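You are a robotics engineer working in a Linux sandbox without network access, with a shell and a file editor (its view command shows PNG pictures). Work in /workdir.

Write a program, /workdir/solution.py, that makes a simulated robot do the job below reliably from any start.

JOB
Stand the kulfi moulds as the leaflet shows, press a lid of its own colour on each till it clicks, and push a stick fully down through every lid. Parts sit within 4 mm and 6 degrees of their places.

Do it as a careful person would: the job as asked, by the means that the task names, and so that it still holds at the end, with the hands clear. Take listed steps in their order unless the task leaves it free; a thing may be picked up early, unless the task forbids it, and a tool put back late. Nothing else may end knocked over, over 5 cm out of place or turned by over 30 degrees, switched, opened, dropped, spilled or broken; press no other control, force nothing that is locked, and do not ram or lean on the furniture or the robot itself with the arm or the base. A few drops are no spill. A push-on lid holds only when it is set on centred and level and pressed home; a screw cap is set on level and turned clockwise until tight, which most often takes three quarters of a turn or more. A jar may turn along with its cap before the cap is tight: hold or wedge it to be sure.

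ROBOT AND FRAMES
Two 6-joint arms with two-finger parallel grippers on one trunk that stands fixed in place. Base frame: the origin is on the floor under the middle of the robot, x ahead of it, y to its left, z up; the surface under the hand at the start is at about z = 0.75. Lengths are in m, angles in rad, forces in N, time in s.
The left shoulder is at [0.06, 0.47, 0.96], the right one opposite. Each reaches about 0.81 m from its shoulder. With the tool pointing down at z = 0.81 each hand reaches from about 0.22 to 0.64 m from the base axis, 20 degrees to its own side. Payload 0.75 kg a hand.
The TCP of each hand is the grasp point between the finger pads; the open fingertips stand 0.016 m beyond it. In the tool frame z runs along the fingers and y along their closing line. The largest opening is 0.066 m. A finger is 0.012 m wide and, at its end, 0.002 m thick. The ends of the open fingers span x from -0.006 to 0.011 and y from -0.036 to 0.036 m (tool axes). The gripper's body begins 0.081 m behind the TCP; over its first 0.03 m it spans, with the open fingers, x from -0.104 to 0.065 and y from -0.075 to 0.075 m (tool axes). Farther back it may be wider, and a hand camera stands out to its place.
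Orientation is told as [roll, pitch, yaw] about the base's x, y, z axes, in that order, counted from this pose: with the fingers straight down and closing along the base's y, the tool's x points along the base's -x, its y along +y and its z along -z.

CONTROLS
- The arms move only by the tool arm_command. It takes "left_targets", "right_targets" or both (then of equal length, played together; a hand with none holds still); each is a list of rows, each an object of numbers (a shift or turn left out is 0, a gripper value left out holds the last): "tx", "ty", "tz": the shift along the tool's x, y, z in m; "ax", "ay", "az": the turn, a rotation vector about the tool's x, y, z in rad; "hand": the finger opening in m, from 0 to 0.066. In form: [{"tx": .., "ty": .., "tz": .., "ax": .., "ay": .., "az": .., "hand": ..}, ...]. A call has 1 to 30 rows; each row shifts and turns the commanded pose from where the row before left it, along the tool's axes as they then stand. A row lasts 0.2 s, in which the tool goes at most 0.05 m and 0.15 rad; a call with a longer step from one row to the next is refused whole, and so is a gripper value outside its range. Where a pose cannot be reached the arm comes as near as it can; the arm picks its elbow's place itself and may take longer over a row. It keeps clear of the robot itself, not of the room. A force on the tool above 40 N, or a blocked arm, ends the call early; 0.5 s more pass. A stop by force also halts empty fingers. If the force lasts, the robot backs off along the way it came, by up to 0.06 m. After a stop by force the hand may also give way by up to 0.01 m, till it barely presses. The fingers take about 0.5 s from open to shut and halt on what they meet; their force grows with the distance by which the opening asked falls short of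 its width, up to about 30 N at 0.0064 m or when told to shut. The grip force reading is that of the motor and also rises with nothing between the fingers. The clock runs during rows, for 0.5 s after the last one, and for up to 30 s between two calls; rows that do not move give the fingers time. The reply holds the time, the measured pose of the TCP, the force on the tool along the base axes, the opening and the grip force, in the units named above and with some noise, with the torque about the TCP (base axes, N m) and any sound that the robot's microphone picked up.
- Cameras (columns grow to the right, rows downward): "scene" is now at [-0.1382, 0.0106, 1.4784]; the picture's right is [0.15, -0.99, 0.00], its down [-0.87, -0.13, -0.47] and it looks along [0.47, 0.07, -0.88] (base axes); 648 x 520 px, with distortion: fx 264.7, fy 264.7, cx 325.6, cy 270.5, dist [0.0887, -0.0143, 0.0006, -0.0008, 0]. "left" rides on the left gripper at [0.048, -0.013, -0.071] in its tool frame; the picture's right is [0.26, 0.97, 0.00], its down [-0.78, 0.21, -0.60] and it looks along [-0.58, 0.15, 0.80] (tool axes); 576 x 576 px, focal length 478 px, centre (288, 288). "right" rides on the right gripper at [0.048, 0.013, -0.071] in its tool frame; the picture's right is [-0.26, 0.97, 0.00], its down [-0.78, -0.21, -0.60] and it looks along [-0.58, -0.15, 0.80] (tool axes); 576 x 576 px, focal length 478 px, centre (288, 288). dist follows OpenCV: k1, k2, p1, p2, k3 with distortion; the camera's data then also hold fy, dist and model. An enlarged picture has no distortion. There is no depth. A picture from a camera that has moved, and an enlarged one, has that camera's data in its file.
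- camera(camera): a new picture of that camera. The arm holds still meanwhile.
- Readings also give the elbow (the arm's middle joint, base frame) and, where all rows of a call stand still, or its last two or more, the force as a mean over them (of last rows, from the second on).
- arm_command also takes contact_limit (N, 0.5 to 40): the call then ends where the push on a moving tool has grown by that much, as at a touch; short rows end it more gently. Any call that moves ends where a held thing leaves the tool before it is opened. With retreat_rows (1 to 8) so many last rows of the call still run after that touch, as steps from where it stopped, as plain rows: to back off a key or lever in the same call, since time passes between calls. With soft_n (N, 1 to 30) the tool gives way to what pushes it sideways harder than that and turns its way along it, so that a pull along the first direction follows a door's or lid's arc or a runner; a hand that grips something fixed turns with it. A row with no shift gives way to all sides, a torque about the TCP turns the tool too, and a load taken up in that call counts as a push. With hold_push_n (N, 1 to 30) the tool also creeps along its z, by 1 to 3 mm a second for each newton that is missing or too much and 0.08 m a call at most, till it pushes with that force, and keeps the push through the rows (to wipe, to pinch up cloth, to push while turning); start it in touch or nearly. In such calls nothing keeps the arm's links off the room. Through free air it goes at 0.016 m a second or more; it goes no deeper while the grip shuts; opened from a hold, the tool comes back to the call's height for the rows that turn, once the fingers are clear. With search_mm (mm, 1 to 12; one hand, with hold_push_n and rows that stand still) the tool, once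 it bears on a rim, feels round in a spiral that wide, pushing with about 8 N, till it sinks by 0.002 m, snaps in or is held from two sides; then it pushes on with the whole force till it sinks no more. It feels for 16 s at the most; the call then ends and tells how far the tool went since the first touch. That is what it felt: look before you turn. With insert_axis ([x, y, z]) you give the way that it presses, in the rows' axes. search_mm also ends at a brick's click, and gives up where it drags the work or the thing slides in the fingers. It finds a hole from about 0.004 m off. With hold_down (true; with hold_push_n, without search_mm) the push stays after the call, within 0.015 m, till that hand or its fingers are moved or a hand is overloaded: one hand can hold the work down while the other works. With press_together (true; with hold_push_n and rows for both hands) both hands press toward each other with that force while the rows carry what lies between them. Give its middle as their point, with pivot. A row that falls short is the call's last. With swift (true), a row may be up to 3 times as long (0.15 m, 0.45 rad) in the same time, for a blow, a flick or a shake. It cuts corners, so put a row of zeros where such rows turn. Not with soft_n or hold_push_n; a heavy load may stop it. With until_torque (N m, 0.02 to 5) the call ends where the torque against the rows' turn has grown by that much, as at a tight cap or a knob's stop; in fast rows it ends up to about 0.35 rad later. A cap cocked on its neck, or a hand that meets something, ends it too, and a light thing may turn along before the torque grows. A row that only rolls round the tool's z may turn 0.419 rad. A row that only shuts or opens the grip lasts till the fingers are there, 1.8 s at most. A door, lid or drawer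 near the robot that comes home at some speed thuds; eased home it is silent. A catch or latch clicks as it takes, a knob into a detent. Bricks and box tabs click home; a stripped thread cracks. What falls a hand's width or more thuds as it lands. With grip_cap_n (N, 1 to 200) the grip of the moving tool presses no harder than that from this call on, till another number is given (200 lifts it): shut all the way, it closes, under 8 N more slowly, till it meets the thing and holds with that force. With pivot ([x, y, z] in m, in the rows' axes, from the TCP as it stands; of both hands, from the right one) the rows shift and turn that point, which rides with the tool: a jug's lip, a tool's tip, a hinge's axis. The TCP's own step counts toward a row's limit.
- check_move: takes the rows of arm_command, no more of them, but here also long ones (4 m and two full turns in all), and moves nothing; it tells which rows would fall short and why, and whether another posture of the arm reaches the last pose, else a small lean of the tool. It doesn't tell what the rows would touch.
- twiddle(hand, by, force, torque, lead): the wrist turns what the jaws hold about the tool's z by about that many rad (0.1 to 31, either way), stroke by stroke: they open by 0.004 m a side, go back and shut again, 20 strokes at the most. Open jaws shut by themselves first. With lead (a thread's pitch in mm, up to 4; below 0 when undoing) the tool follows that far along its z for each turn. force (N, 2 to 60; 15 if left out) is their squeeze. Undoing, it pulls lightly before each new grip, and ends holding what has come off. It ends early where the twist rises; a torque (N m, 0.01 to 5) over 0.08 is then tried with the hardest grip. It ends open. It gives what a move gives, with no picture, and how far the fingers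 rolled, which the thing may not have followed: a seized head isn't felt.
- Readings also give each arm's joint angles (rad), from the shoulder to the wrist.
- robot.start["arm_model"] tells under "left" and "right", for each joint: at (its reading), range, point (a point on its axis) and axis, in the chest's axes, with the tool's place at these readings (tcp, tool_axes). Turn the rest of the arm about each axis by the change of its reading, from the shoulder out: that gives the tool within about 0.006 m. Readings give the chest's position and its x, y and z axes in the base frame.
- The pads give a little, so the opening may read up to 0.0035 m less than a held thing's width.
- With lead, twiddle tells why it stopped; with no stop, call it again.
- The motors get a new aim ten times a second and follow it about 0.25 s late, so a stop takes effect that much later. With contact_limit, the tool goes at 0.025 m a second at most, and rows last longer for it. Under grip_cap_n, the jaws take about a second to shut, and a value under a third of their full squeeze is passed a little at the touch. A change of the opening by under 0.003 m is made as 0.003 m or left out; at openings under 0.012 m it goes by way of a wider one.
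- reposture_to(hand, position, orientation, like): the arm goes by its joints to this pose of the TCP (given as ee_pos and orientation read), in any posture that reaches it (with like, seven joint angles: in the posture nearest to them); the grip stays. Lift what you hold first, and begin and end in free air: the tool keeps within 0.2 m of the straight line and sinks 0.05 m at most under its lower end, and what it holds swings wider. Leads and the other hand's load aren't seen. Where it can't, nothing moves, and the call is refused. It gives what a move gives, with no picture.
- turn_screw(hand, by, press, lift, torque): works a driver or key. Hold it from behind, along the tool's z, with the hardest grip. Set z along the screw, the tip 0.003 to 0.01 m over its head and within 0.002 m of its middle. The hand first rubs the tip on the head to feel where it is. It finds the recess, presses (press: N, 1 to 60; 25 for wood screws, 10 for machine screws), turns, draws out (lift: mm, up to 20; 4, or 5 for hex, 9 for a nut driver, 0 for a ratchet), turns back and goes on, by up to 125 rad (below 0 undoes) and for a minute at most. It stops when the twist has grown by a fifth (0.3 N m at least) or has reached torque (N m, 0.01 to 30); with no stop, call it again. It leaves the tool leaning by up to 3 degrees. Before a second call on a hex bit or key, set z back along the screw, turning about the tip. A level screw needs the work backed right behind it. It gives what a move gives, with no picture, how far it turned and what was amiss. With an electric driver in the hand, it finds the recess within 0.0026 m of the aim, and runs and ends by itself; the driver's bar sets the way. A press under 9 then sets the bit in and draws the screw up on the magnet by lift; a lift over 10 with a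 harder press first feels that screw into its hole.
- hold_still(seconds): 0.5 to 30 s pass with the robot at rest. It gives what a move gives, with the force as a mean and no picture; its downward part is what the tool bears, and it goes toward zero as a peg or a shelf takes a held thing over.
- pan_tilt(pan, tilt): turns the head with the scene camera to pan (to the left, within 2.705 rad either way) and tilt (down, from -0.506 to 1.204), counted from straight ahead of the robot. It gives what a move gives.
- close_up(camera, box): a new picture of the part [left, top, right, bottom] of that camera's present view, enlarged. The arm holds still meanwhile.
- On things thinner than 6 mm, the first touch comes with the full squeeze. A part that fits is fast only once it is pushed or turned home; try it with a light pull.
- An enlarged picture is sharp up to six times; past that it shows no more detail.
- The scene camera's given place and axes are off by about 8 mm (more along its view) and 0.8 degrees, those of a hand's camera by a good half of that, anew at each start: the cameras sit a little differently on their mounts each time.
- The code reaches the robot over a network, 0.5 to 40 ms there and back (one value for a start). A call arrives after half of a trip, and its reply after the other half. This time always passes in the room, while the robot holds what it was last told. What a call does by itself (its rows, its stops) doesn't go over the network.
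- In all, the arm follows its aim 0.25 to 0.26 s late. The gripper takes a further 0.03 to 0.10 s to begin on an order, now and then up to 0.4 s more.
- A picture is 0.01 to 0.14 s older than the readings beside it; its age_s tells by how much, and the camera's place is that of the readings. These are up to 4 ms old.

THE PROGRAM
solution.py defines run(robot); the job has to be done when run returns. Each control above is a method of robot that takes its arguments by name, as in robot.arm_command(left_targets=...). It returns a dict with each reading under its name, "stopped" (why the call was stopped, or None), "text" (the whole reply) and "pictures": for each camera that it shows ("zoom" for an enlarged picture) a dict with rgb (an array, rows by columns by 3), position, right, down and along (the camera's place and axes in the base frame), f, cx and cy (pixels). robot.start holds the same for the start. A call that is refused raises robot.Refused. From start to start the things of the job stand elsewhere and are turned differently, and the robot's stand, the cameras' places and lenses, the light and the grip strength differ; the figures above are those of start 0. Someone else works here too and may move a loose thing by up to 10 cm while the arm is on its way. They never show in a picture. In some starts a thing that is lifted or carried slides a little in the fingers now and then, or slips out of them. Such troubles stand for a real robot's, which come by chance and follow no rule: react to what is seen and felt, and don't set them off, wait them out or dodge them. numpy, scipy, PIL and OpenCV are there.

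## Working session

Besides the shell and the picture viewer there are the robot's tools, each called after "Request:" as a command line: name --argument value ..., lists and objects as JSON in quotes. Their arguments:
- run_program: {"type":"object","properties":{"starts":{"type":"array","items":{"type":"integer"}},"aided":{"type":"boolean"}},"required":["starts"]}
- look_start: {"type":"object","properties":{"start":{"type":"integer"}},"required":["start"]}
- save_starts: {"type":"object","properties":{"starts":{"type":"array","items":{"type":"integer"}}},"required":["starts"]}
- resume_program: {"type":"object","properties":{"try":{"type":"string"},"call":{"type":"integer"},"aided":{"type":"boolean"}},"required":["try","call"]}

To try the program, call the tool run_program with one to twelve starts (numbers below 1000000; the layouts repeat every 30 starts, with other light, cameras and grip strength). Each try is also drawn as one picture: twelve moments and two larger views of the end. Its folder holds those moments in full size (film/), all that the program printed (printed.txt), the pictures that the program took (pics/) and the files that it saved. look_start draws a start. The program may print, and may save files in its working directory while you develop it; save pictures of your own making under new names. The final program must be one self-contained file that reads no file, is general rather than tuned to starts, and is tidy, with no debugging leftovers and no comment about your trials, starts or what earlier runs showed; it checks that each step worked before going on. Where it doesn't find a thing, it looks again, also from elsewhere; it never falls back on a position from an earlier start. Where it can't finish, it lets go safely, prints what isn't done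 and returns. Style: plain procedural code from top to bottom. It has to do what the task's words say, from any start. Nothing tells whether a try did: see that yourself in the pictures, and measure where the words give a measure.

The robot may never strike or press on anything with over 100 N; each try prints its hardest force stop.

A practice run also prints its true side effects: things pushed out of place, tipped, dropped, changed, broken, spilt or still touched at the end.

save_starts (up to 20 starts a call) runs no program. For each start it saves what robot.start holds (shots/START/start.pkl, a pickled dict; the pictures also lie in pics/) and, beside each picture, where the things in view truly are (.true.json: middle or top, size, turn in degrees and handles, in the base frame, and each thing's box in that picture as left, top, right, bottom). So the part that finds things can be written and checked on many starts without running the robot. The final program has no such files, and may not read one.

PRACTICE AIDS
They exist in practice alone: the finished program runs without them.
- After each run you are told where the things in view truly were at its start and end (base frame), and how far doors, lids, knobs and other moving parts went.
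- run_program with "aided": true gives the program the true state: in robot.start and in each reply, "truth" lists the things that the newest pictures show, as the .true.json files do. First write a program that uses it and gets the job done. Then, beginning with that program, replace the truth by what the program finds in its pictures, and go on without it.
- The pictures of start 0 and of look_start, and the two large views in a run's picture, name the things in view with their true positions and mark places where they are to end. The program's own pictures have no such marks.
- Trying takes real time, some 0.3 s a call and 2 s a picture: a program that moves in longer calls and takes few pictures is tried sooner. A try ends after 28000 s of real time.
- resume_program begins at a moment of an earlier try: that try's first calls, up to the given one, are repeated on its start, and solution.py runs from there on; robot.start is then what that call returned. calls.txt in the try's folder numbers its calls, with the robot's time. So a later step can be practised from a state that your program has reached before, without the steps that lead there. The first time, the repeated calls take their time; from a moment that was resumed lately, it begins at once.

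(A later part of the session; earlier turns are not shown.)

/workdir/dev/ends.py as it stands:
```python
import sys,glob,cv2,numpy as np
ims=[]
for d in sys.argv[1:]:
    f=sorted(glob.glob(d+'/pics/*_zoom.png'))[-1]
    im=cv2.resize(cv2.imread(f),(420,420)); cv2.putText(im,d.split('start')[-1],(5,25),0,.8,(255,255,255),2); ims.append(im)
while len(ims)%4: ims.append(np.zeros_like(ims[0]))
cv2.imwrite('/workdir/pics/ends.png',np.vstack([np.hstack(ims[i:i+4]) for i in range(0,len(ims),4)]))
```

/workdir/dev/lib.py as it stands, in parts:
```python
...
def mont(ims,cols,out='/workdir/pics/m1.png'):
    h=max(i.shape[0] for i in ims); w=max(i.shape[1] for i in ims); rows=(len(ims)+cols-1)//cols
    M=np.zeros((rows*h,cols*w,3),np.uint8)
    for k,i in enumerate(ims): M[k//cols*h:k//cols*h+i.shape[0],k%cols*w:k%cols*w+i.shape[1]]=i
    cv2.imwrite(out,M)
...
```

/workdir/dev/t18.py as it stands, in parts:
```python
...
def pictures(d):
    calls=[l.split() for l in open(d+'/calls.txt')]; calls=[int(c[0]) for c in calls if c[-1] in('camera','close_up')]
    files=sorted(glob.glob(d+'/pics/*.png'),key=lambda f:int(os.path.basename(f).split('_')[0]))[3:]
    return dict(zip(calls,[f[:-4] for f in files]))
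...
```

```bash
cd /workdir; python3 dev/ends.py runs/027_start1*; cat dev/t18.py | head -30; cat runs/027_start158/printed.txt
```

```text
# replay of the estimation in the stick steps of a run
from lib import *
import lib,re,os
def pictures(d):
    calls=[l.split() for l in open(d+'/calls.txt')]; calls=[int(c[0]) for c in calls if c[-1] in('camera','close_up')]
    files=sorted(glob.glob(d+'/pics/*.png'),key=lambda f:int(os.path.basename(f).split('_')[0]))[3:]
    return dict(zip(calls,[f[:-4] for f in files]))
def hv(arm,f):
    v=make_view(loadpic(f)); pose=v['pose']@np.linalg.inv(arm['stated mount']); arm['q']=joints_at(arm['side'],pose); take_pose(arm,pose)
    v['pose']=true_pose(arm)@arm['mount']; cover_hand(v,arm,False); return v
def steps(d):
    L=open(d+'/log.txt').read().split('\n'); P=pictures(d); cur=None
    for l in L:
        if not l: continue
        n=int(l[1:l.index(']')])
        if 'CHECKPOINT' in l: cur={'c':n,'low':None,'plans':[],'shift':np.zeros(3),'held':False}
        elif ' held ' in l and cur: cur['held']=True
        elif cur and not cur['held'] and (' refit stick' in l or ' settle ' in l): cur['shift']+=np.array(re.findall(r'\[([^\]]*)\]',l)[1].split()[:3],float)/1000
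        elif ' PLAN ' in l: cur['plans'].append(l)
        elif ' lower ' in l and cur['low'] is None: cur['low']=n; cur['lowv']=l.split('lower')[1]
        elif 'STEP stick' in l and cur['low'] and len(cur['plans'])==1:
            cur['name']=' '.join(l.split()[3:5]); cur['ok']=l.split()[-1]; cur['pics']=[P[k] for k in range(cur['c']+1,cur['low']) if k in P]; yield cur
if __name__=='__main__':
  log=[]; lib.note=lambda *a: log.append(a); ims=[]
  lib.show=lambda tag,v,e: ims.append(draw(v,e,flip=v['image'].shape[0]==576)) if tag=='line' else None
  for d in sys.argv[1:]:
    for s in steps(d):
        world,places=pickle.load(open(f"{d}/c{s['c']:04d}.pkl",'rb')); F=s['pics']; log.clear(); ims.clear()
        arm=next(a for a in world['arms'] if F[0].endswith(a['side'])); lid=next(p for p in places if p['name']==s['name'])['lid']
        height=float(s['plans'][0].split()[6]); arm['opening']=OPEN; v=hv(arm,F[0]); look(v,world,arm)
Not done: lid (near right), stick (near right)
```

View /workdir/runs/027_start158/film.png

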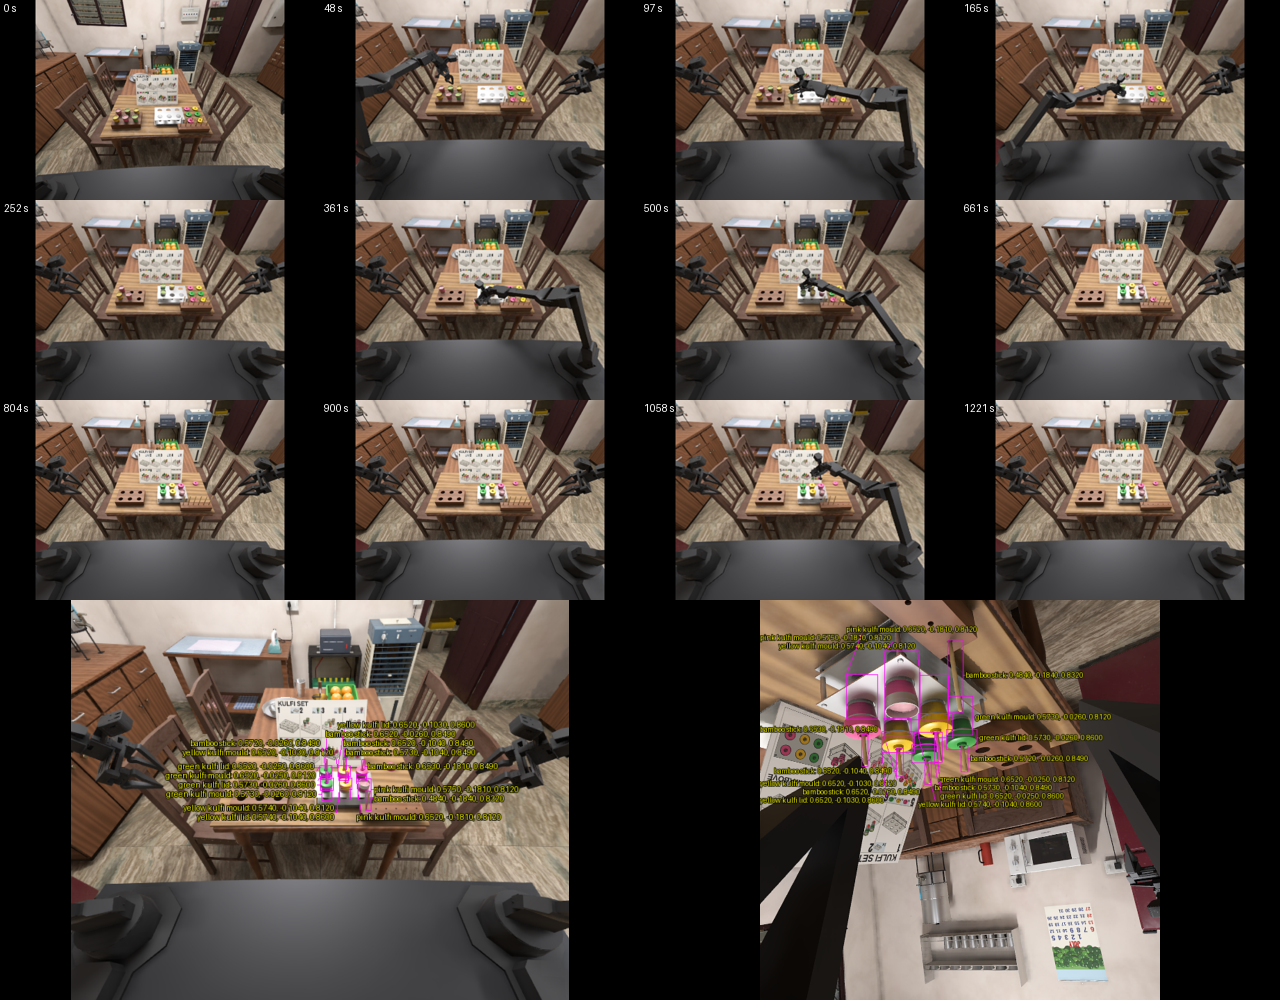

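View /workdir/pics/ends.png

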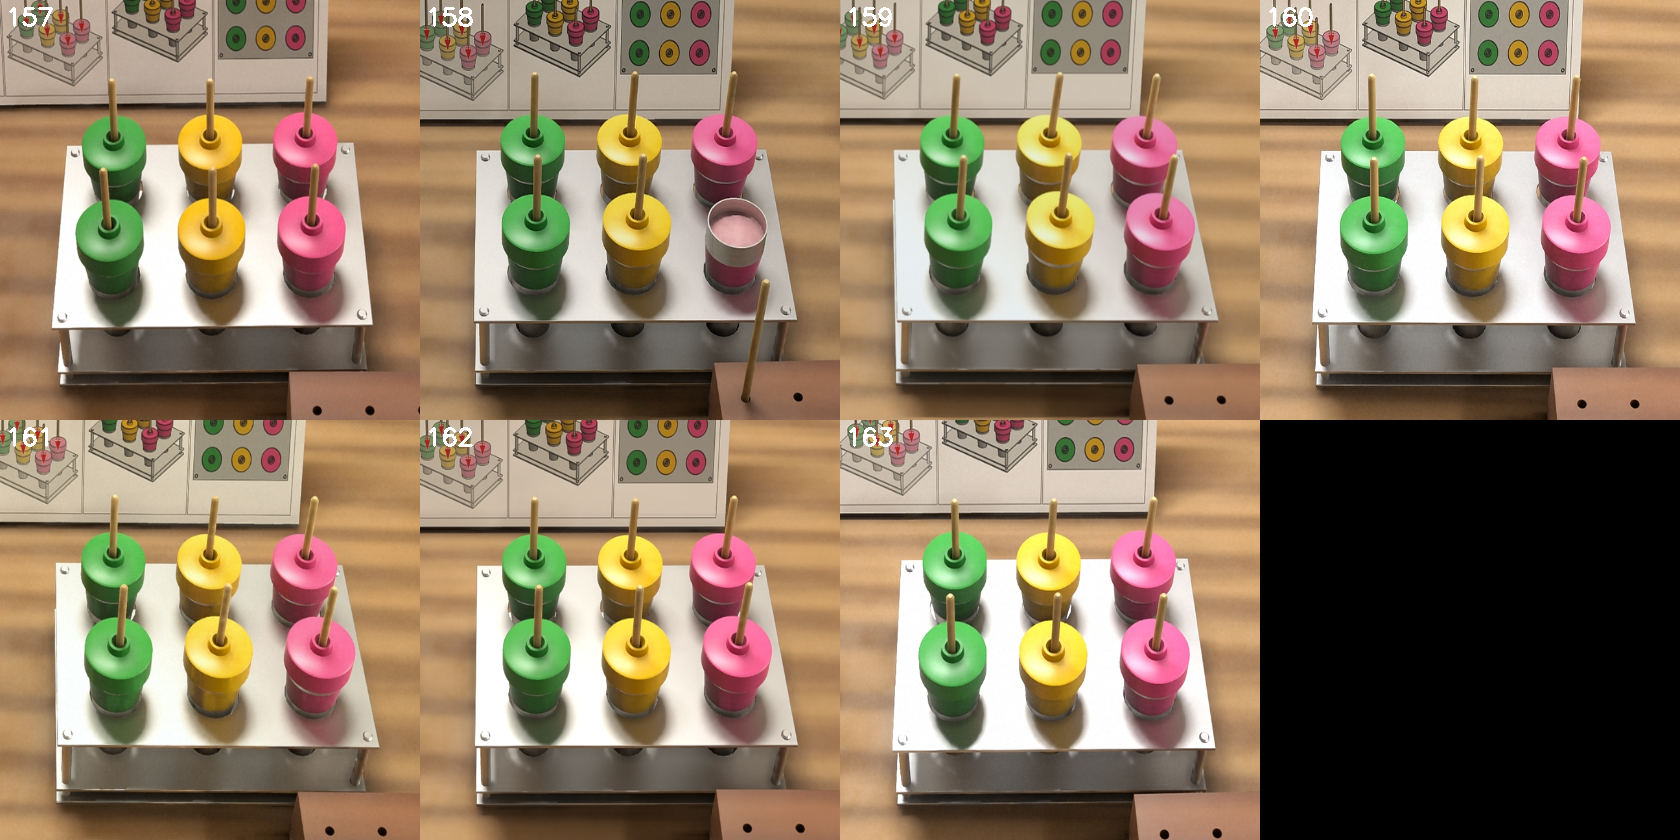

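```bash
cd /workdir && awk '$2>560 && $2<960' runs/027_start158/calls.txt | awk '{printf "%s:%s:%s ", $1,$2,$4}'; echo; cat src/h_*.py | head -400
```

```text
335:562.6:arm_command 336:562.7:camera 337:565.6:arm_command 338:565.7:camera 339:566.9:arm_command 340:567.7:arm_command 341:569.3:arm_command 342:570.9:arm_command 343:570.9:camera 344:575.7:arm_command 345:575.7:close_up 346:576.3:camera 347:578.0:arm_command 348:578.8:arm_command 349:579.6:arm_command 350:580.4:arm_command 351:581.1:arm_command 352:581.2:close_up 353:581.2:camera 354:582.6:arm_command 355:583.6:arm_command 356:584.3:arm_command 357:585.1:arm_command 358:585.8:arm_command 359:586.8:arm_command 360:586.8:close_up 361:586.9:camera 362:588.8:arm_command 363:590.1:arm_command 364:591.1:arm_command 365:592.2:arm_command 366:593.8:arm_command 367:593.9:camera 368:595.4:arm_command 369:596.5:arm_command 370:597.9:arm_command 371:599.2:arm_command 372:600.4:arm_command 373:601.5:arm_command 374:602.9:arm_command 375:609.9:arm_command 376:611.2:arm_command 377:611.3:camera 378:614.0:arm_command 379:614.0:camera 380:615.3:arm_command 381:616.3:arm_command 382:617.0:arm_command 383:618.2:arm_command 384:619.8:arm_command 385:619.8:camera 386:626.6:arm_command 387:627.7:arm_command 388:627.8:close_up 389:628.3:camera 390:630.3:arm_command 391:631.1:arm_command 392:631.1:close_up 393:631.2:camera 394:633.2:arm_command 395:634.2:arm_command 396:635.3:arm_command 397:636.5:arm_command 398:638.4:arm_command 399:638.5:camera 400:640.0:arm_command 401:641.1:arm_command 402:641.9:arm_command 403:642.6:arm_command 404:644.0:arm_command 405:645.4:arm_command 406:646.5:arm_command 407:647.7:arm_command 408:648.8:arm_command 409:654.7:arm_command 410:654.8:camera 411:660.0:arm_command 412:661.1:pan_tilt 413:661.1:camera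 414:661.2:close_up 415:661.2:close_up 416:661.6:close_up 417:661.8:close_up 418:662.0:close_up 419:663.5:close_up 420:669.5:arm_command 421:669.6:camera 422:672.6:arm_command 423:672.7:camera 424:674.0:arm_command 425:674.8:arm_command 426:675.5:arm_command 427:676.3:arm_command 428:677.0:arm_command 429:678.2:arm_command 430:679.8:arm_command 431:679.8:camera 432:686.0:arm_command 433:686.1:close_up 434:686.7:camera 435:688.7:arm_command 436:689.5:arm_command 437:690.2:arm_command 438:691.0:arm_command 439:691.7:arm_command 440:692.5:arm_command 441:692.5:close_up 442:692.6:camera 443:694.6:arm_command 444:696.0:arm_command 445:697.4:arm_command 446:698.6:arm_command 447:700.1:arm_command 448:700.2:camera 449:701.7:arm_command 450:702.6:arm_command 451:703.4:arm_command 452:704.8:arm_command 453:706.1:arm_command 454:707.2:arm_command 455:708.4:arm_command 456:709.6:arm_command 457:720.3:arm_command 458:720.4:camera 459:723.8:arm_command 460:723.8:camera 461:725.0:arm_command 462:730.6:arm_command 463:731.7:pan_tilt 464:731.7:camera 465:731.8:close_up 466:731.8:close_up 467:732.2:close_up 468:732.4:close_up 469:732.6:close_up 470:733.7:close_up 471:745.3:arm_command 472:745.4:camera 473:748.9:arm_command 474:748.9:camera 475:749.9:arm_command 476:755.5:arm_command 477:756.6:pan_tilt 478:756.6:camera 479:756.7:close_up 480:756.7:close_up 481:757.0:close_up 482:757.2:close_up 483:757.5:close_up 484:758.5:close_up 485:770.0:arm_command 486:770.0:camera 487:773.3:arm_command 488:778.9:arm_command 489:779.9:pan_tilt 490:780.0:camera 491:780.0:close_up 492:780.1:close_up 493:780.4:close_up 494:780.7:close_up 495:781.0:close_up 496:782.0:close_up 497:793.5:arm_command 498:793.6:camera 499:797.2:arm_command 500:802.9:arm_command 501:803.9:pan_tilt 502:803.9:camera 503:804.0:close_up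 504:804.0:close_up 505:804.4:close_up 506:804.7:close_up 507:805.0:close_up 508:805.9:close_up 509:817.6:arm_command 510:817.7:camera 511:820.9:arm_command 512:826.6:arm_command 513:827.6:pan_tilt 514:827.7:camera 515:827.7:close_up 516:827.8:close_up 517:828.1:close_up 518:828.3:close_up 519:828.6:close_up 520:829.7:close_up 521:842.1:arm_command 522:842.2:camera 523:845.5:arm_command 524:851.1:arm_command 525:852.1:pan_tilt 526:852.2:camera 527:852.2:close_up 528:852.3:close_up 529:852.6:close_up 530:852.8:close_up 531:853.1:close_up 532:854.2:close_up 533:866.3:arm_command 534:866.3:camera 535:869.8:arm_command 536:875.4:arm_command 537:876.4:pan_tilt 538:876.5:camera 539:876.5:close_up 540:876.6:close_up 541:876.9:close_up 542:877.1:close_up 543:877.4:close_up 544:878.4:close_up 545:890.3:arm_command 546:890.3:camera 547:893.6:arm_command 548:899.2:arm_command 549:900.2:pan_tilt 550:900.3:camera 551:900.3:close_up 552:900.4:close_up 553:900.7:close_up 554:900.9:close_up 555:901.1:close_up 556:902.2:close_up 557:915.1:arm_command 558:915.2:camera 559:916.5:arm_command 560:920.8:arm_command 561:920.8:camera 562:921.9:arm_command 563:922.7:arm_command 564:923.9:arm_command 565:925.6:arm_command 566:925.7:camera 567:932.4:arm_command 568:933.2:arm_command 569:933.2:close_up 570:933.8:close_up 571:934.2:camera 572:936.1:arm_command 573:937.1:arm_command 574:938.1:arm_command 575:939.1:arm_command 576:940.2:arm_command 577:940.9:arm_command 578:941.7:arm_command 579:941.7:close_up 580:941.8:close_up 581:942.1:camera 582:943.4:arm_command 583:944.2:arm_command 584:944.9:arm_command 585:945.7:arm_command 586:946.4:arm_command 587:947.2:arm_command 588:948.0:arm_command 589:948.0:close_up 590:948.0:close_up 591:948.3:camera 592:950.2:arm_command 593:951.4:arm_command 594:953.3:arm_command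 595:954.3:arm_command 596:955.4:arm_command 597:957.0:arm_command 598:957.7:arm_command 599:958.6:arm_command 600:959.7:arm_command 


# ---------------------------------------------------------------- picking up and setting down

def park(robot, world, arms):
    """Take the arms out of the way; an empty hand turns its camera toward the middle of the table."""
    for arm in arms:
        if not arm["parked"]:
            shoulder = SHOULDERS[arm["side"]]
            inward = -np.sign(shoulder[1])
            yaw, tilt = (0, np.clip(grip_tilt(arm), 0, 45 * DEG)) if arm["holds"] else (inward * 70 * DEG, 38 * DEG)
            arm["parked"] = travel(robot, world, arm, tool_pose(shoulder + [0.30, inward * 0.04, 0.10], yaw, tilt))
            if not arm["holds"] and arm["opening"] < OPEN - 2 * MM:
                set_fingers(robot, arm, OPEN)


def viewpoint(world, arm, pose):
    """A pose a little back from pose and well clear of everything, from which the hand's camera sees the place."""
    pose, prisms = pose @ frame(-0.04 * UP), obstacles(world)
    while clearance(apply(pose, hand_points(arm, arm["opening"])), prisms) < 0.016 + np.sqrt(arm["error spread"][8, 8]):
        pose = raised(pose, 0.005)
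    return within_reach(arm, pose)


def pads_on(part, height, R):
    return frame(apply(part["pose"], UP * height) - R @ PAD, R)


def get_bearings(robot, world, arm, pose):
    """Before an arm's first task: calibrate its camera, and correct it by a wide view from above pose."""
    for rise in (0.08, 0.05, 0.11):
        travel(robot, world, arm, within_reach(arm, raised(viewpoint(world, arm, pose) @ frame(-0.04 * UP), rise)))
        if calibrate_mount(robot, arm) and look(hand_view(robot, arm), world, arm):
            return True
    arm["mount"] = arm["stated mount"]
    return False


def sight(robot, world, arm, part):
    view = hand_view(robot, arm)
    return look(view, world, arm) and refit(view, world, [part], STANDING if part["pose"][2, 2] > 0.999 else TUMBLED)


def grasp(robot, world, arm, part, height, R):
    """Close the fingers on the part at that height. Returns whether it is between them."""
    if arm["opening"] < OPEN - 2 * MM:
        set_fingers(robot, arm, OPEN)
    if not (travel(robot, world, arm, viewpoint(world, arm, pads_on(part, height, R))) and sight(robot, world, arm, part)):
        return False
    if GRIPS[part["kind"]][1] < OPEN:
        set_fingers(robot, arm, GRIPS[part["kind"]][1])
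    if not (travel(robot, world, arm, raised(pads_on(part, height, R), 0.006)) and sight(robot, world, arm, part)):
        return False
    pose = pads_on(part, height, true_pose(arm)[:3, :3])
    return settle(robot, arm, pose, 1.2 * MM, PAD) and close_on(robot, arm, part, height)


def close_on(robot, arm, part, height):
    arm["grip"] = np.linalg.inv(true_pose(arm)) @ part["pose"]
    arm["grip"][1, 3] -= apply(arm["grip"], UP * height)[1]
    renew(arm, GRIP, 0)
    set_fingers(robot, arm, 0)
    arm["holds"], part["held"], part["in"] = part, True, None
    return still_holds(arm)


def still_holds(arm):
    """Whether the fingers are as far apart as the held part is wide; if not, the part counts as let go."""
    if arm["holds"] and not 0.45 < arm["opening"] / (2 * ROUND[arm["holds"]["kind"]]["radius"]) < 1.2:
        note('LOST', arm["opening"])
        in_hand(arm)[0]["held"], arm["holds"] = False, None
    return bool(arm["holds"])


def pick_up(robot, world, way):
    arm, part = way["arm"], way["part"]
    if not grasp(robot, world, arm, part, way["height"], way["take"][:3, :3]):
        return False
    move(robot, arm, raised(true_pose(arm), GRIPS[part["kind"]][2]), free=False)
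    return still_holds(arm) and see_held(hand_view(robot, arm), world, arm, True)


def grip_tilt(arm):
    """How far the fingers lean when the held part is upright."""
    axis = grip_of(arm)[:3, 2]
    return np.arctan2(-axis[0], -axis[2])


def holding_at(arm, foot, R=None):
    """The TCP's pose that stands the held part upright with its foot there."""
    grip, R = grip_of(arm), true_pose(arm)[:3, :3] if R is None else R
    R = Rotation.align_vectors([UP], [R @ grip[:3, 2]])[0].as_matrix() @ R
    return frame(foot - R @ grip[:3, 3], R)


def delivery(world, arm, target, rise):
    """The best pose from which the arm can stand what it holds at target, or None."""
    height, prisms = apply(np.linalg.inv(grip_of(arm)), PAD)[2], obstacles(world, *below(world, target))
    return stance(arm, target, height, grip_tilt(arm), GRIPS[arm["holds"]["kind"]][1], rise, prisms, 0)[1]


def take_aim(far_views, view, world, arm, base):
    """Correct what is known of the arm, the held part and its base by views from afar and the hand's own view.

    Each far view moves along with the base, so that it shows the held part as against that. False if they don't fit.
    """
    seen = look(view, world, arm)
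    if base["kind"] in ROUND:
        stack = stack_at(world, base["pose"][:3, 3])
        for k, each in enumerate(far_views + [view]):
            before, group = base["pose"], [base] if each is view else stack
            refit(each, world, group, STANDING if each is view else FLAT, in_hand(arm))
            shift_group(without(stack, group) + far_views[:k], base["pose"] @ np.linalg.inv(before))
    seen = see_held(view, world, arm, True) and seen
    return any([see_held(each, world, arm, False) for each in far_views]) or seen


def hover(robot, world, arm, base, point, gap, tolerance):
    """Hold the part upright, with its foot by gap above a point of base, and check that with both cameras."""
    target = apply(base["pose"], point)
    pose = delivery(world, arm, frame(target), gap)
    above = target + UP * (gap + 0.02)
    if pose is None or not travel(robot, world, arm, within_reach(arm, holding_at(arm, above, pose[:3, :3]))):
        return False
    for attempt in range(5):
        if not still_holds(arm):
            return False
        head = head_view(robot, world, target + UP * 0.03, 0.2 if attempt == 0 else 0.12)
        cover_hand(head, arm, True)
        if attempt == 0 and base["kind"] != "board" and not refit_rack(head, world, in_hand(arm)):
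            return False
        far_views = side_views(robot, world, arm, target + UP * 0.01) if arm["holds"]["kind"] == "stick" else []
        if not take_aim(far_views + [head], hand_view(robot, arm), world, arm, base):
            return False
        target = apply(base["pose"], point)
        miss = in_hand(arm)[0]["pose"][:3, 3] - target - UP * gap
        note('hover', attempt, miss * 1000, 'grip', arm['error'][GRIP] * 1000)
        tell(robot, arm["holds"], base)
        if attempt and np.linalg.norm(miss * [1, 1, 0.2]) < tolerance * (1 + attempt / 4):
            return True
        settle(robot, arm, holding_at(arm, target + UP * gap), tolerance * 0.7, grip_of(arm)[:3, 3])
    return False


def lower(robot, arm, foot):
    """Lower the held part straight down to foot. Returns how far short of that it stays."""
    move(robot, arm, holding_at(arm, foot), pace=0.007, free=False)
    if not still_holds(arm):
        return np.inf
    note('lower', (in_hand(arm)[0]["pose"][:3, 3] - foot) * 1000)
    return in_hand(arm)[0]["pose"][2, 3] - foot[2]


def let_go(robot, arm, pose, holder):
    """Open the fingers; the part is then expected at pose."""
    part, arm["holds"] = arm["holds"], None
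    part.update({"held": False, "pose": pose, "in": holder})
    set_fingers(robot, arm, min(OPEN, arm["opening"] + 0.004))
    set_fingers(robot, arm, GRIPS[part["kind"]][1])
    return part


def sits_right(robot, world, arm, part, most_off, most_lean):
    """Look whether a part that was just let go stands where it is expected."""
    view, trial = hand_view(robot, arm), dict(part)
    look(view, world, arm)
    if not refit(view, {"parts": without(world["parts"], [part])}, [trial], LEANING):
        return False
    top = UP * part_height(part)
    off, lean = apply(trial["pose"], top) - apply(part["pose"], top), np.arccos(min(1, trial["pose"][2, 2]))
    note('sits', off * 1000, lean / DEG)
    tell(robot, trial)
    right = np.linalg.norm(off) < most_off and lean < most_lean
    part["pose"] = frame(off * [1, 1, 0]) @ part["pose"] if right else trial["pose"]
    return right


def set_on_board(robot, world, arm, spot):
    if not hover(robot, world, arm, {"kind": "board", "pose": spot}, np.zeros(3), 0.010, 0.003) \
            or lower(robot, arm, spot[:3, 3] - UP * 0.003) > 0.008:
        return False
    part = let_go(robot, arm, spot, None)
    move(robot, arm, true_pose(arm) @ frame(-0.025 * UP))
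    return sits_right(robot, world, arm, part, 0.008, 5 * DEG)


def set_down(robot, world, arm, pose):
    """Lower the hand to about pose, till what it holds rests on something, and let go."""
    travel(robot, world, arm, within_reach(arm, raised(pose, 0.015)))
    look(hand_view(robot, arm), world, arm)
    for height in np.arange(0.006, -0.02, -0.003):
        move(robot, arm, raised(pose, height), pace=0.007, free=False)
        if not still_holds(arm) or true_pose(arm)[2, 3] > pose[2, 3] + height + 0.003:
            break
    if arm["holds"]:
        let_go(robot, arm, in_hand(arm)[0]["pose"], None)
    return move(robot, arm, true_pose(arm) @ frame(-0.025 * UP))


def put_away(robot, world, arm):
    """Put what the arm holds on a free spot of the board."""
    spots = free_spots(world, 14)
    spot = next((spot for spot in spots if delivery(world, arm, spot, 0.01) is not None), None)
    if spot is not None:
        set_on_board(robot, world, arm, spot)
    if arm["holds"] and spots:
        part, pose = in_hand(arm)[0], true_pose(arm)
        points = held_points(part["kind"], part["pose"])
        shift = (spots[0] if spot is None else spot)[:3, 3] - [*points[:, :2].mean(0), points[:, 2].min()]
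        set_down(robot, world, arm, frame(shift) @ pose)


def carry_out(robot, world, way):
    """Pick the part up, and set it down if the way has a stop."""
    arm, part, via = way["arm"], way["part"], way["via"]
    relay = upright(part["pose"])
    if not pick_up(robot, world, way):
        return False
    if via is None:
        return True
    part["relayed"] = relay
    return set_on_board(robot, world, arm, via) if upright(via) else set_down(robot, world, arm, way["put"])


def fetch(robot, world, kind, colour, foot, rise):
    """Get a fitting part into a hand that can stand it with its foot there. Returns that arm, or None."""
    target = frame(foot)
    for _ in range(8):
        arm = next((arm for arm in world["arms"] if arm["holds"]), None)
        if arm and (arm["holds"]["kind"], arm["holds"].get("colour")) == (kind, colour) \
                and (kind == "stick" or delivery(world, arm, target, rise) is not None):
            return arm
        if arm:
            put_away(robot, world, arm)
        parts = [part for part in standing(world) if part["kind"] == kind and part.get("colour") == colour
                 and part.get("in") is not world["rack"]]
        parts = [part for part in parts if np.linalg.norm(part["pose"][:2, 3] - foot[:2]) < 0.03] or parts
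        fallen = [part for part in parts if not upright(part["pose"])]
        way = choose(world, without(parts, fallen), target, rise) if len(parts) > len(fallen) else {"cost": np.inf}
        if way["cost"] == np.inf and kind == "mould":
            way = cheapest(choose_righting(world, part) for part in fallen)
        if way["cost"] == np.inf:
            return None
        arm = way["arm"]
        note('PLAN', kind, colour, arm['side'], np.degrees(np.arccos(-way['take'][2, 2])), way['height'], way['cost'], solve(arm, way['take']), way['via'] is not None and way['via'][:3, 2:].T.ravel() * 1000)
        park(robot, world, without(world["arms"], [arm]))
        uncalibrated = arm["mount"] is arm["stated mount"]
        if not (get_bearings(robot, world, arm, way["take"]) if uncalibrated else carry_out(robot, world, way)):
            return None
    return None


def press(robot, arm, pose, levels):
    """From pose, push straight down with each force in turn till something clicks or gives. Returns how far it sank."""
    q, clicks, force = solve(arm, pose), arm["clicks"], 0
    for level in levels:
        went = drive(robot, arm, [q] * 4, free=False, push=np.interp(range(4), (-1, 2), (force, level)))
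        force, sunk = level * went, max(0, pose[2, 3] - true_pose(arm)[2, 3])
        note('press', level, pose_gap(true_pose(arm), pose) * 1000)
        if not went or arm["clicks"] > clicks or sunk > 0.012:
            break
    drive(robot, arm, [solve(arm, raised(pose, -0.7 * sunk))] * 3, free=False, push=[force / 2, 0, 0])
    return sunk
```

```bash
cd /workdir && ls src; wc -l src/*; cat src/i_job.py
```

```text
a_head.py
b_parts.py
c_vis.py
d_arm.py
e_room.py
f_look.py
f_survey.py
g_plan.py
h_act.py
i_job.py
   44 src/a_head.py
  107 src/b_parts.py
  183 src/c_vis.py
  197 src/d_arm.py
  130 src/e_room.py
  196 src/f_look.py
  236 src/f_survey.py
  101 src/g_plan.py
  263 src/h_act.py
  165 src/i_job.py
 1622 total


# ---------------------------------------------------------------- the steps of the job

FINGER_CORNER = np.array([0.008, 0.0, 0.016])
LID_PUSH, STICK_PUSH = (6, 14, 19, 24, 29), (5, 9)
STICK_TOP_GRIP = 0.125


def stand_mould(robot, world, place):
    rack, point = world["rack"], place["hole"] + UP * HOME["mould"]
    there = part_at(world, "mould", rack["pose"] @ frame(point))
    if there and there["colour"] == place["colour"]:
        place["mould"], there["in"] = there, rack
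        return True
    arm = fetch(robot, world, "mould", place["colour"], apply(rack["pose"], point), 0.07)
    if not (arm and hover(robot, world, arm, rack, point, 0.068, 0.002)):
        return False
    home = apply(rack["pose"], point)
    if any(lower(robot, arm, home + UP * height) > 0.011 for height in (0.040, 0.012, -0.002)):
        return False
    mould = let_go(robot, arm, frame(home), rack)
    move(robot, arm, true_pose(arm) @ frame(-0.025 * UP))
    if not sits_right(robot, world, arm, mould, 0.004, 5 * DEG):
        mould["in"] = None
        return False
    place["mould"] = mould
    return True


def press_lid(robot, world, place):
    mould, rim = place["mould"], UP * ROUND["mould"]["height"]
    arm = fetch(robot, world, "lid", place["colour"], apply(mould["pose"], rim) - UP * 0.008, 0.025)
    if not (arm and hover(robot, world, arm, mould, rim, 0.012, 0.001)):
        return False
    home = apply(mould["pose"], rim) + UP * (HOME["lid"] - HOME["mould"]) - rim
    clicks = arm["clicks"]
    if any(lower(robot, arm, home + UP * height) > 0.009 for height in (0.008, -0.002)):
        return False
    lid = let_go(robot, arm, frame(home), world["rack"])
    R, top = true_pose(arm)[:3, :3], UP * ROUND["lid"]["height"]
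    move(robot, arm, frame(apply(lid["pose"], top) + UP * 0.014 - R @ FINGER_CORNER, R))
    if not sits_right(robot, world, arm, lid, 0.003, 4 * DEG):
        lid["in"] = None
        return False
    set_fingers(robot, arm, 0.024)
    for _ in range(3):
        pose = frame(apply(lid["pose"], top) - R @ FINGER_CORNER, R)
        settle(robot, arm, raised(pose, 0.005), 0.0015, FINGER_CORNER)
        if arm["clicks"] == clicks:
            press(robot, arm, pose, LID_PUSH)
        if arm["clicks"] > clicks:
            break
    move(robot, arm, raised(pose, 0.016), free=False)
    set_fingers(robot, arm, OPEN)
    if arm["clicks"] == clicks:
        lid["in"] = None
        return False
    place["lid"] = lid
    return True


def seat_stick(robot, world, arm, stick):
    """Take the stick near its top and push till it sinks no more. Returns whether it is then seen fully down."""
    home, R = stick["pose"], true_pose(arm)[:3, :3]
    for _ in range(4):
        settle(robot, arm, pads_on(stick, STICK_TOP_GRIP, R), 0.0015, PAD)
        sunk = press(robot, arm, true_pose(arm), STICK_PUSH) if close_on(robot, arm, stick, STICK_TOP_GRIP) else 0
        stick.update({"held": False, "pose": home, "in": world["rack"]})
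        arm["holds"] = None
        set_fingers(robot, arm, GRIPS["stick"][1])
        if sunk < 0.005:
            break
    move(robot, arm, raised(true_pose(arm), 0.025))
    return sits_right(robot, world, arm, stick, 0.007, 6 * DEG)


def push_stick(robot, world, place):
    lid = place["lid"]
    there = part_at(world, "stick", lid["pose"] @ frame(UP * (HOME["stick"] - HOME["lid"])))
    if there:
        place["stick"], there["in"] = there, world["rack"]
        return True
    arm = fetch(robot, world, "stick", None, apply(lid["pose"], UP * -0.016), 0.05)
    if not (arm and hover(robot, world, arm, lid, UP * BOSS, 0.007, 0.001)):
        return False
    mouth = apply(lid["pose"], UP * BOSS)
    home = mouth * [1, 1, 0] + UP * (BOARD + HOME["stick"])
    depth = min(apply(np.linalg.inv(grip_of(arm)), PAD)[2] - 0.02, mouth[2] - home[2])
    if any(lower(robot, arm, mouth - UP * down) > 0.0055 for down in (0.009, 0.018, depth)):
        return False
    stick = let_go(robot, arm, frame(home), world["rack"])
    if not seat_stick(robot, world, arm, stick):
        stick["in"] = None
        return False
    place["stick"] = stick
    return True


def recover(robot, world, drop):
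    """After a step went wrong: get the hands clear and look at everything again."""
    for arm in world["arms"]:
        if not still_holds(arm) and arm["opening"] < GRIPS["stick"][1]:
            set_fingers(robot, arm, GRIPS["stick"][1])
    look_round(robot, world)
    for arm in world["arms"]:
        if drop and arm["holds"]:
            put_away(robot, world, arm)


def do_job(robot, world, places):
    needs = "colour"
    for kind, step in (("mould", stand_mould), ("lid", press_lid), ("stick", push_stick)):
        for place in places * 2:
            for attempt in range(4 if needs in place and kind not in place else 0):
                note('CHECKPOINT', checkpoint(world, places))
                done = step(robot, world, place)
                note('STEP', kind, place["name"], attempt, done)
                if done:
                    break
                recover(robot, world, attempt % 2 and kind != "stick")
        for arm in world["arms"]:
            if arm["holds"]:
                put_away(robot, world, arm)
        needs = kind


def unfinished(robot, world, places):
    """The parts that were not placed, or that a last look from the head doesn't show at their places."""
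    view, left = head_view(robot, world, world["rack"]["pose"][:3, 3] + UP * 0.08, 0.17), []
    show('end', view, [])
    refit(view, world, with_contents(world, world["rack"]), SLID)
    for place in places:
        stack = [place[kind] for kind in ROUND if kind in place]
        left += [f"{kind} ({place['name']})" for kind in ROUND if kind not in place]
        if stack and not refit(view, world, stack, FLAT):
            left.append(f"the {place['name']} mould is no longer seen as it was left")
    return left


def work(robot, world, places):
    try:
        do_job(robot, world, places)
    except robot.Refused as refusal:
        print("Stopped, as the robot refused a call:", refusal)
        for arm in world["arms"]:
            arm["aim"] = kinematics(arm["side"], arm["q"])[0]
            if still_holds(arm):
                put_away(robot, world, arm)
    park(robot, world, world["arms"])
    left = unfinished(robot, world, places)
    print("Not done: " + ", ".join(left) if left else "All six moulds stand in the rack with their lids and sticks.")


def run(robot):
    robot = Spy(robot)
    world = {"arms": [make_arm(robot, side) for side in SHOULDERS], "parts": [], "head fix": np.eye(4),
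             "rack": None, "colours": None}
    look_round(robot, world)
    if not (world["rack"] and world["colours"]):
        print("Nothing is done: the rack or the leaflet was not found.")
        return
    names = [f"{row} {column}" for column in ("left", "middle", "right") for row in ("far", "near")]
    work(robot, world, [{"hole": hole, "colour": colour, "name": name}
                        for hole, colour, name in zip(HOLES, world["colours"], names)])
```

```bash
cd /workdir/dev && cat > t20.py <<'E'
from lib import *
from t18 import pictures
d=sys.argv[1]; P=pictures(d); ims=[]
for k in map(int,sys.argv[2:]):
    im=cv2.imread(P[k]+'.png'); im=cv2.resize(im,(480,int(480*im.shape[0]/im.shape[1])))[:480]
    if P[k].endswith(('left','right')): im=im[::-1,::-1].copy()
    cv2.putText(im,str(k)+' '+P[k].split('_')[-1],(5,25),0,.8,(255,255,255),2); ims.append(im)
mont(ims,4)
E
python3 t20.py ../runs/027_start158 377 410 413 419 421 458 460 464 470 472 474 486; cat ../src/g_plan.py; sed -n 1,130p ../src/e_room.py
```

```text
# ---------------------------------------------------------------- choosing how to carry a part

# For each kind: the heights at which to grip it, the opening to approach with, and how far it must rise to come free.
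GRIPS = {"mould": ((0.086,), OPEN, 0.050), "lid": ((0.0115,), OPEN, 0.025), "stick": ((0.070, 0.095, 0.120), 0.026, 0.040)}
TILTS = np.array([20, 12, 28, 4, 36, 41, 45, 48, 51, 53, 55, -8, 58, 62, 68]) * DEG
# A lying mould is gripped at these heights and tilts to stand it up, or at any of the others to move it first.
LYING_HEIGHTS = (0.086, 0.072, 0.058, 0.044)
RIGHTING_TILTS = np.array([45, 52, 60, 68, 76, 84]) * DEG
SHIFTING_TILTS = np.array([80, -80, 95, -95, 65, -65, 110, -110, 125, -125]) * DEG
DETOUR = 8      # the cost of setting a part down on the way, to take it anew
SHELTER = 0.09  # a mould, which can roll, is best set down this far in from the outer things


def plan(world, arm, part, source, target, rise):
    """The cheapest way for the arm to take the part from the pose source and set it at target, from rise above."""
    heights, opening, lift = GRIPS[part["kind"]]
    tilts, prisms, best = TILTS, obstacles(world, part, *below(world, target)), {"cost": np.inf}
    if not upright(source):
        heights, tilts = LYING_HEIGHTS, RIGHTING_TILTS if upright(target) else SHIFTING_TILTS
    for height in heights:
        for tilt in tilts:
            cost = ((tilt - tilts[0]) / (16 * DEG)) ** 2 * upright(target) + abs(height - heights[0]) / 0.02
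            if cost < best["cost"]:
                there, put = stance(arm, target, height, tilt, opening, rise, prisms)
                cost += there
            if cost < best["cost"]:
                here, take = stance(arm, source, height, tilt, opening, lift, prisms)
                if cost + here < best["cost"]:
                    best = {"cost": cost + here, "arm": arm, "part": part, "height": height,
                            "take": take, "put": put, "via": None}
    return best


def below(world, target):
    """The mould, if any, that a lid or stick at target belongs to."""
    return [part for part in stack_at(world, target[:3, 3]) if part["kind"] == "mould"]


def outline_of_boxes(world):
    corners = [apply(part["pose"], np.multiply(BOXES[part["kind"]], (a, b, 0)))[:2]
               for part in world["parts"] if part["kind"] in BOXES for a in (-1, 1) for b in (-1, 1)]
    return cv2.convexHull(np.float32(corners))


def shelter(hull, point):
    """How far a point lies within the outline of the boxes, and so at least from the table's edge."""
    return min(cv2.pointPolygonTest(hull, point[:2].tolist(), True), SHELTER)


def free_spots(world, count):
    """Poses on free places among the things on the board; sheltered ones that suit both arms come first."""
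    hull, prisms, rated, spots = outline_of_boxes(world), obstacles(world), [], []
    for spot in (np.array([x, y, BOARD]) for x in np.arange(0.25, 0.7, 0.005) for y in np.arange(-0.35, 0.36, 0.01)):
        inside = shelter(hull, spot)
        if inside > 0.003 and clearance(spot[None], prisms) > 0.047:
            rated.append((max(np.linalg.norm(spot - s) for s in SHOULDERS.values()) - inside, spot))
    for _, spot in sorted(rated, key=lambda item: item[0]):
        if len(spots) < count and all(np.linalg.norm(spot - other) > 0.03 for other in spots):
            spots.append(spot)
    return [frame(spot) for spot in spots]


def cheapest(ways):
    return min(ways, key=lambda way: way["cost"], default={"cost": np.inf})


def best_way(world, part, source, target, rise):
    return cheapest(plan(world, arm, part, source, target, rise) for arm in world["arms"])


def choose(world, parts, target, rise):
    """The best way to bring one of the upright parts to target, directly or by way of a free spot."""
    best = cheapest(best_way(world, part, part["pose"], target, rise) for part in parts)
    if best["cost"] > 1.5 * DETOUR and parts[0]["kind"] != "stick":
        for spot in free_spots(world, 10):
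            exposure = (1 - shelter(outline_of_boxes(world), spot[:3, 3]) / SHELTER) * (parts[0]["kind"] == "mould")
            rest = best_way(world, parts[0], spot, target, rise)["cost"] + DETOUR * (1 + 0.7 * exposure)
            for part in parts:
                if rest < best["cost"] and not part.get("relayed"):
                    way = best_way(world, part, part["pose"], spot, 0.02)
                    best = cheapest([best, dict(way, cost=way["cost"] + rest, via=spot)])
    return best


def choose_righting(world, mould):
    """The best way to stand a lying mould on a free spot, or else to lay it where that can be done."""
    spots, prisms = free_spots({"parts": without(world["parts"], [mould])}, 14), obstacles(world, mould)
    best = cheapest(dict(best_way(world, mould, mould["pose"], spot, 0.02), via=spot) for spot in spots)
    if best["cost"] < 4 * DETOUR:
        return best
    for spot in spots:
        for heading in np.arange(0, 360, 45) * DEG:
            bed = spot @ frame(axes=turn(UP * heading)) @ LYING
            if clearance(held_points("mould", bed), prisms) > 0.02:
                way = best_way(world, mould, mould["pose"], bed, 0.02)
                if way["cost"] + DETOUR < best["cost"]:
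                    rest = best_way(world, mould, bed, spot, 0.02)["cost"] + DETOUR
                    best = cheapest([best, dict(way, cost=way["cost"] + rest, via=bed)])
    return best

# ---------------------------------------------------------------- keeping clear of things

SWIVELS = np.array(sorted([-7, 7, *range(-120, 121, 15)], key=abs)) * DEG


def finger_points(opening, side):
    """Points along the edges of one finger, in the tool frame."""
    sections = np.array([[16, -1.4, 8.7, 0, 2], [0, -6.6, 11.7, 1.5, 8.4], [-35, -20, 23, 5, 24], [-52, -28, 28, 6, 27]])
    z = np.array([16, 8, 0, -12, -24, -35, -44, -52])
    low, high, inner, outer = (np.interp(-z, -sections[:, 0], sections[:, k]) for k in range(1, 5))
    points = np.concatenate([np.c_[x, y, z] for x in (low, high) for y in (inner, outer)]) * MM
    return (points + [0, opening / 2, 0]) * [1, side, 1]


def hand_points(arm, opening):
    """Points on the outside of the hand and of what it holds, in the tool frame."""
    camera = np.copysign(13, arm["mount"][1, 3])
    body = [(x, y, z) for x, z in ((20, -73), (-18, -73), (0, -73), (31, -95), (-38, -95)) for y in np.linspace(-76, 76, 13)]
    body += [(x, camera + y, z) for x, z in ((48, -69), (63, -76), (62, -88), (45, -92)) for y in (-11, 0, 11)]
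    body += [(x, y, z) for x, z in ((25, -120), (25, -150), (25, -200), (-75, -95), (-112, -100)) for y in (-25, 0, 25)]
    return np.concatenate([finger_points(opening, 1), finger_points(opening, -1), np.array(body) * MM])


def held_points(kind, grip):
    walls = ROUND[kind]["walls"][0]
    return apply(grip, np.concatenate([arc(UP * z, np.interp(z, walls[::2], walls[1::2]))[::4, :3]
                                       for z in np.linspace(0, ROUND[kind]["height"], 4)]))


def obstacles(world, *apart):
    """Upright prisms, as rows of x, y, yaw, half length, half width, corner radius and top."""
    rows = [[0, 0, 0, 0, 0, 0, BOARD - 1]]
    for part in without(standing(world), apart):
        T = part["pose"]
        if part["kind"] in BOXES:
            length, width, height = BOXES[part["kind"]]
            rows.append([T[0, 3], T[1, 3], np.arctan2(T[1, 0], T[0, 0]), length, width, 0, T[2, 3] + height])
        else:
            shape = ROUND[part["kind"]]
            axis = T[:3, 2] * shape["top rings"][-1][0]
            middle = T[:3, 3] + axis / 2
            top = middle[2] + abs(axis[2]) / 2 + shape["radius"] * np.hypot(T[0, 2], T[1, 2])
            rows.append([*middle[:2], np.arctan2(axis[1], axis[0]), np.hypot(*axis[:2]) / 2, 0, shape["radius"], top])
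    return np.array(rows)


def clearance(points, prisms):
    x, y, yaw, length, width, radius, top = prisms.T
    dx, dy = points[:, :1] - x, points[:, 1:2] - y
    along, across = np.abs(dx * np.cos(yaw) + dy * np.sin(yaw)) - length, np.abs(dy * np.cos(yaw) - dx * np.sin(yaw)) - width
    aside = np.hypot(np.maximum(along, 0), np.maximum(across, 0)) - radius
    return np.hypot(np.maximum(aside, 0), np.maximum(points[:, 2:] - top, 0)).min()


def raised(pose, height):
    return frame(UP * height) @ pose


def within_reach(arm, pose):
    """The pose, drawn in toward the shoulder as far as the elbow needs."""
    wrist = wrist_of(arm["side"], pose)
    reach = np.sqrt(LINKS[0] ** 2 + LINKS[1] ** 2 + 2 * LINKS[0] * LINKS[1] * np.cos(EASY_BEND))
    excess = max(0, 1 - np.sqrt(max(reach ** 2 - wrist[2] ** 2, 0)) / np.hypot(wrist[0], wrist[1]))
    return frame(-excess * wrist * [1, 1, 0]) @ pose


def travel(robot, world, arm, end):
    """Go to the pose end: up, across at the lowest height that is clear of everything and suits the joints, and down."""
    points, prisms = hand_points(arm, arm["opening"]), obstacles(world)
    if arm["holds"]:
        points = np.r_[points, held_points(arm["holds"]["kind"], grip_of(arm))]
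    start, margin, route = true_pose(arm), 0.018 + np.sqrt(arm["error spread"][8, 8]), None
    for height in min(start[2, 3], end[2, 3]) + np.arange(0, 0.4, 0.015):
        corners = [within_reach(arm, raised(pose, height - pose[2, 3])) if height > pose[2, 3] else pose
                   for pose in (start, end)]
        poses = [between(arm, *corners, share) for share in np.linspace(0, 1, 25)]
        if all(clearance(apply(pose, points), prisms) > margin for pose in poses):
            smooth = all(workable(solve(arm, pose, 1)) for pose in poses[1:-1])
            route = corners if smooth or not route else route
            if smooth:
                break
    if not route:
        return False
    stops = [arm["q"]] + [solve(arm, pose) for pose in (*route, end)]
    path = [q for k, pace in enumerate((0.02, 0.03, 0.018)) for q in leg(arm, stops[k], stops[k + 1], pace)]
    return drive(robot, arm, path)


def tool_pose(point, yaw, tilt, axes=np.eye(3)):
    """The TCP's pose with the pads at point and the fingers leaning by tilt toward yaw, counted in those axes."""
    R = axes @ turn(UP * yaw) @ turn([0, -tilt, 0]) @ DOWN
    return frame(point - R @ PAD, R)


def upright(pose):
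    return pose[2, 2] > 0.8


def strain(q):
    """How ill a posture suits fine work."""
    slack = np.minimum(q - JOINT_RANGES[0], JOINT_RANGES[1] - q)
    return ((max(0, 0.75 - q[2]) / 0.16) ** 2 + (max(0, 0.6 - q[4]) / 0.2) ** 2 + 0.6 * q[3] ** 2
            + np.sum((np.maximum(0, 0.18 - slack) / 0.04) ** 2))


def stance(arm, place, height, tilt, opening, rise, prisms, margin=1):
    """The cost and pose of the best way to hold a part that is at place, and to move straight up from there by rise.

    The pads are at that height of the part, and the fingers lean from its axis by tilt.
    """
    points, point, best = hand_points(arm, opening), apply(place, UP * height), (np.inf, None)
    ahead = point - SHOULDERS[arm["side"]] if upright(place) else -np.sign(tilt) * UP
    across = np.cross(place[:3, 2], ahead)
    across /= np.linalg.norm(across)
    for swivel in SWIVELS:
        pose = tool_pose(point, swivel, tilt, np.c_[np.cross(across, place[:3, 2]), across, place[:3, 2]])
        outside = apply(pose, points)
        room = min(clearance(outside, prisms), outside[points[:, 2] < -0.06, 2].min() - BOARD)
        cost = swivel ** 2 + (max(0, 0.02 - room) / 0.005) ** 2
        if room < 0.002 + 0.004 * margin or outside[:, 2].min() < BOARD - MM or cost > best[0]:
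            continue
        for level in (rise, 0):
            q = solve(arm, raised(pose, level), 1)
            cost += strain(q) if workable(q, 0.05 * margin) else np.inf
            if cost > best[0]:
                break
        if cost < best[0]:
            best = (cost, pose)
    return best
```

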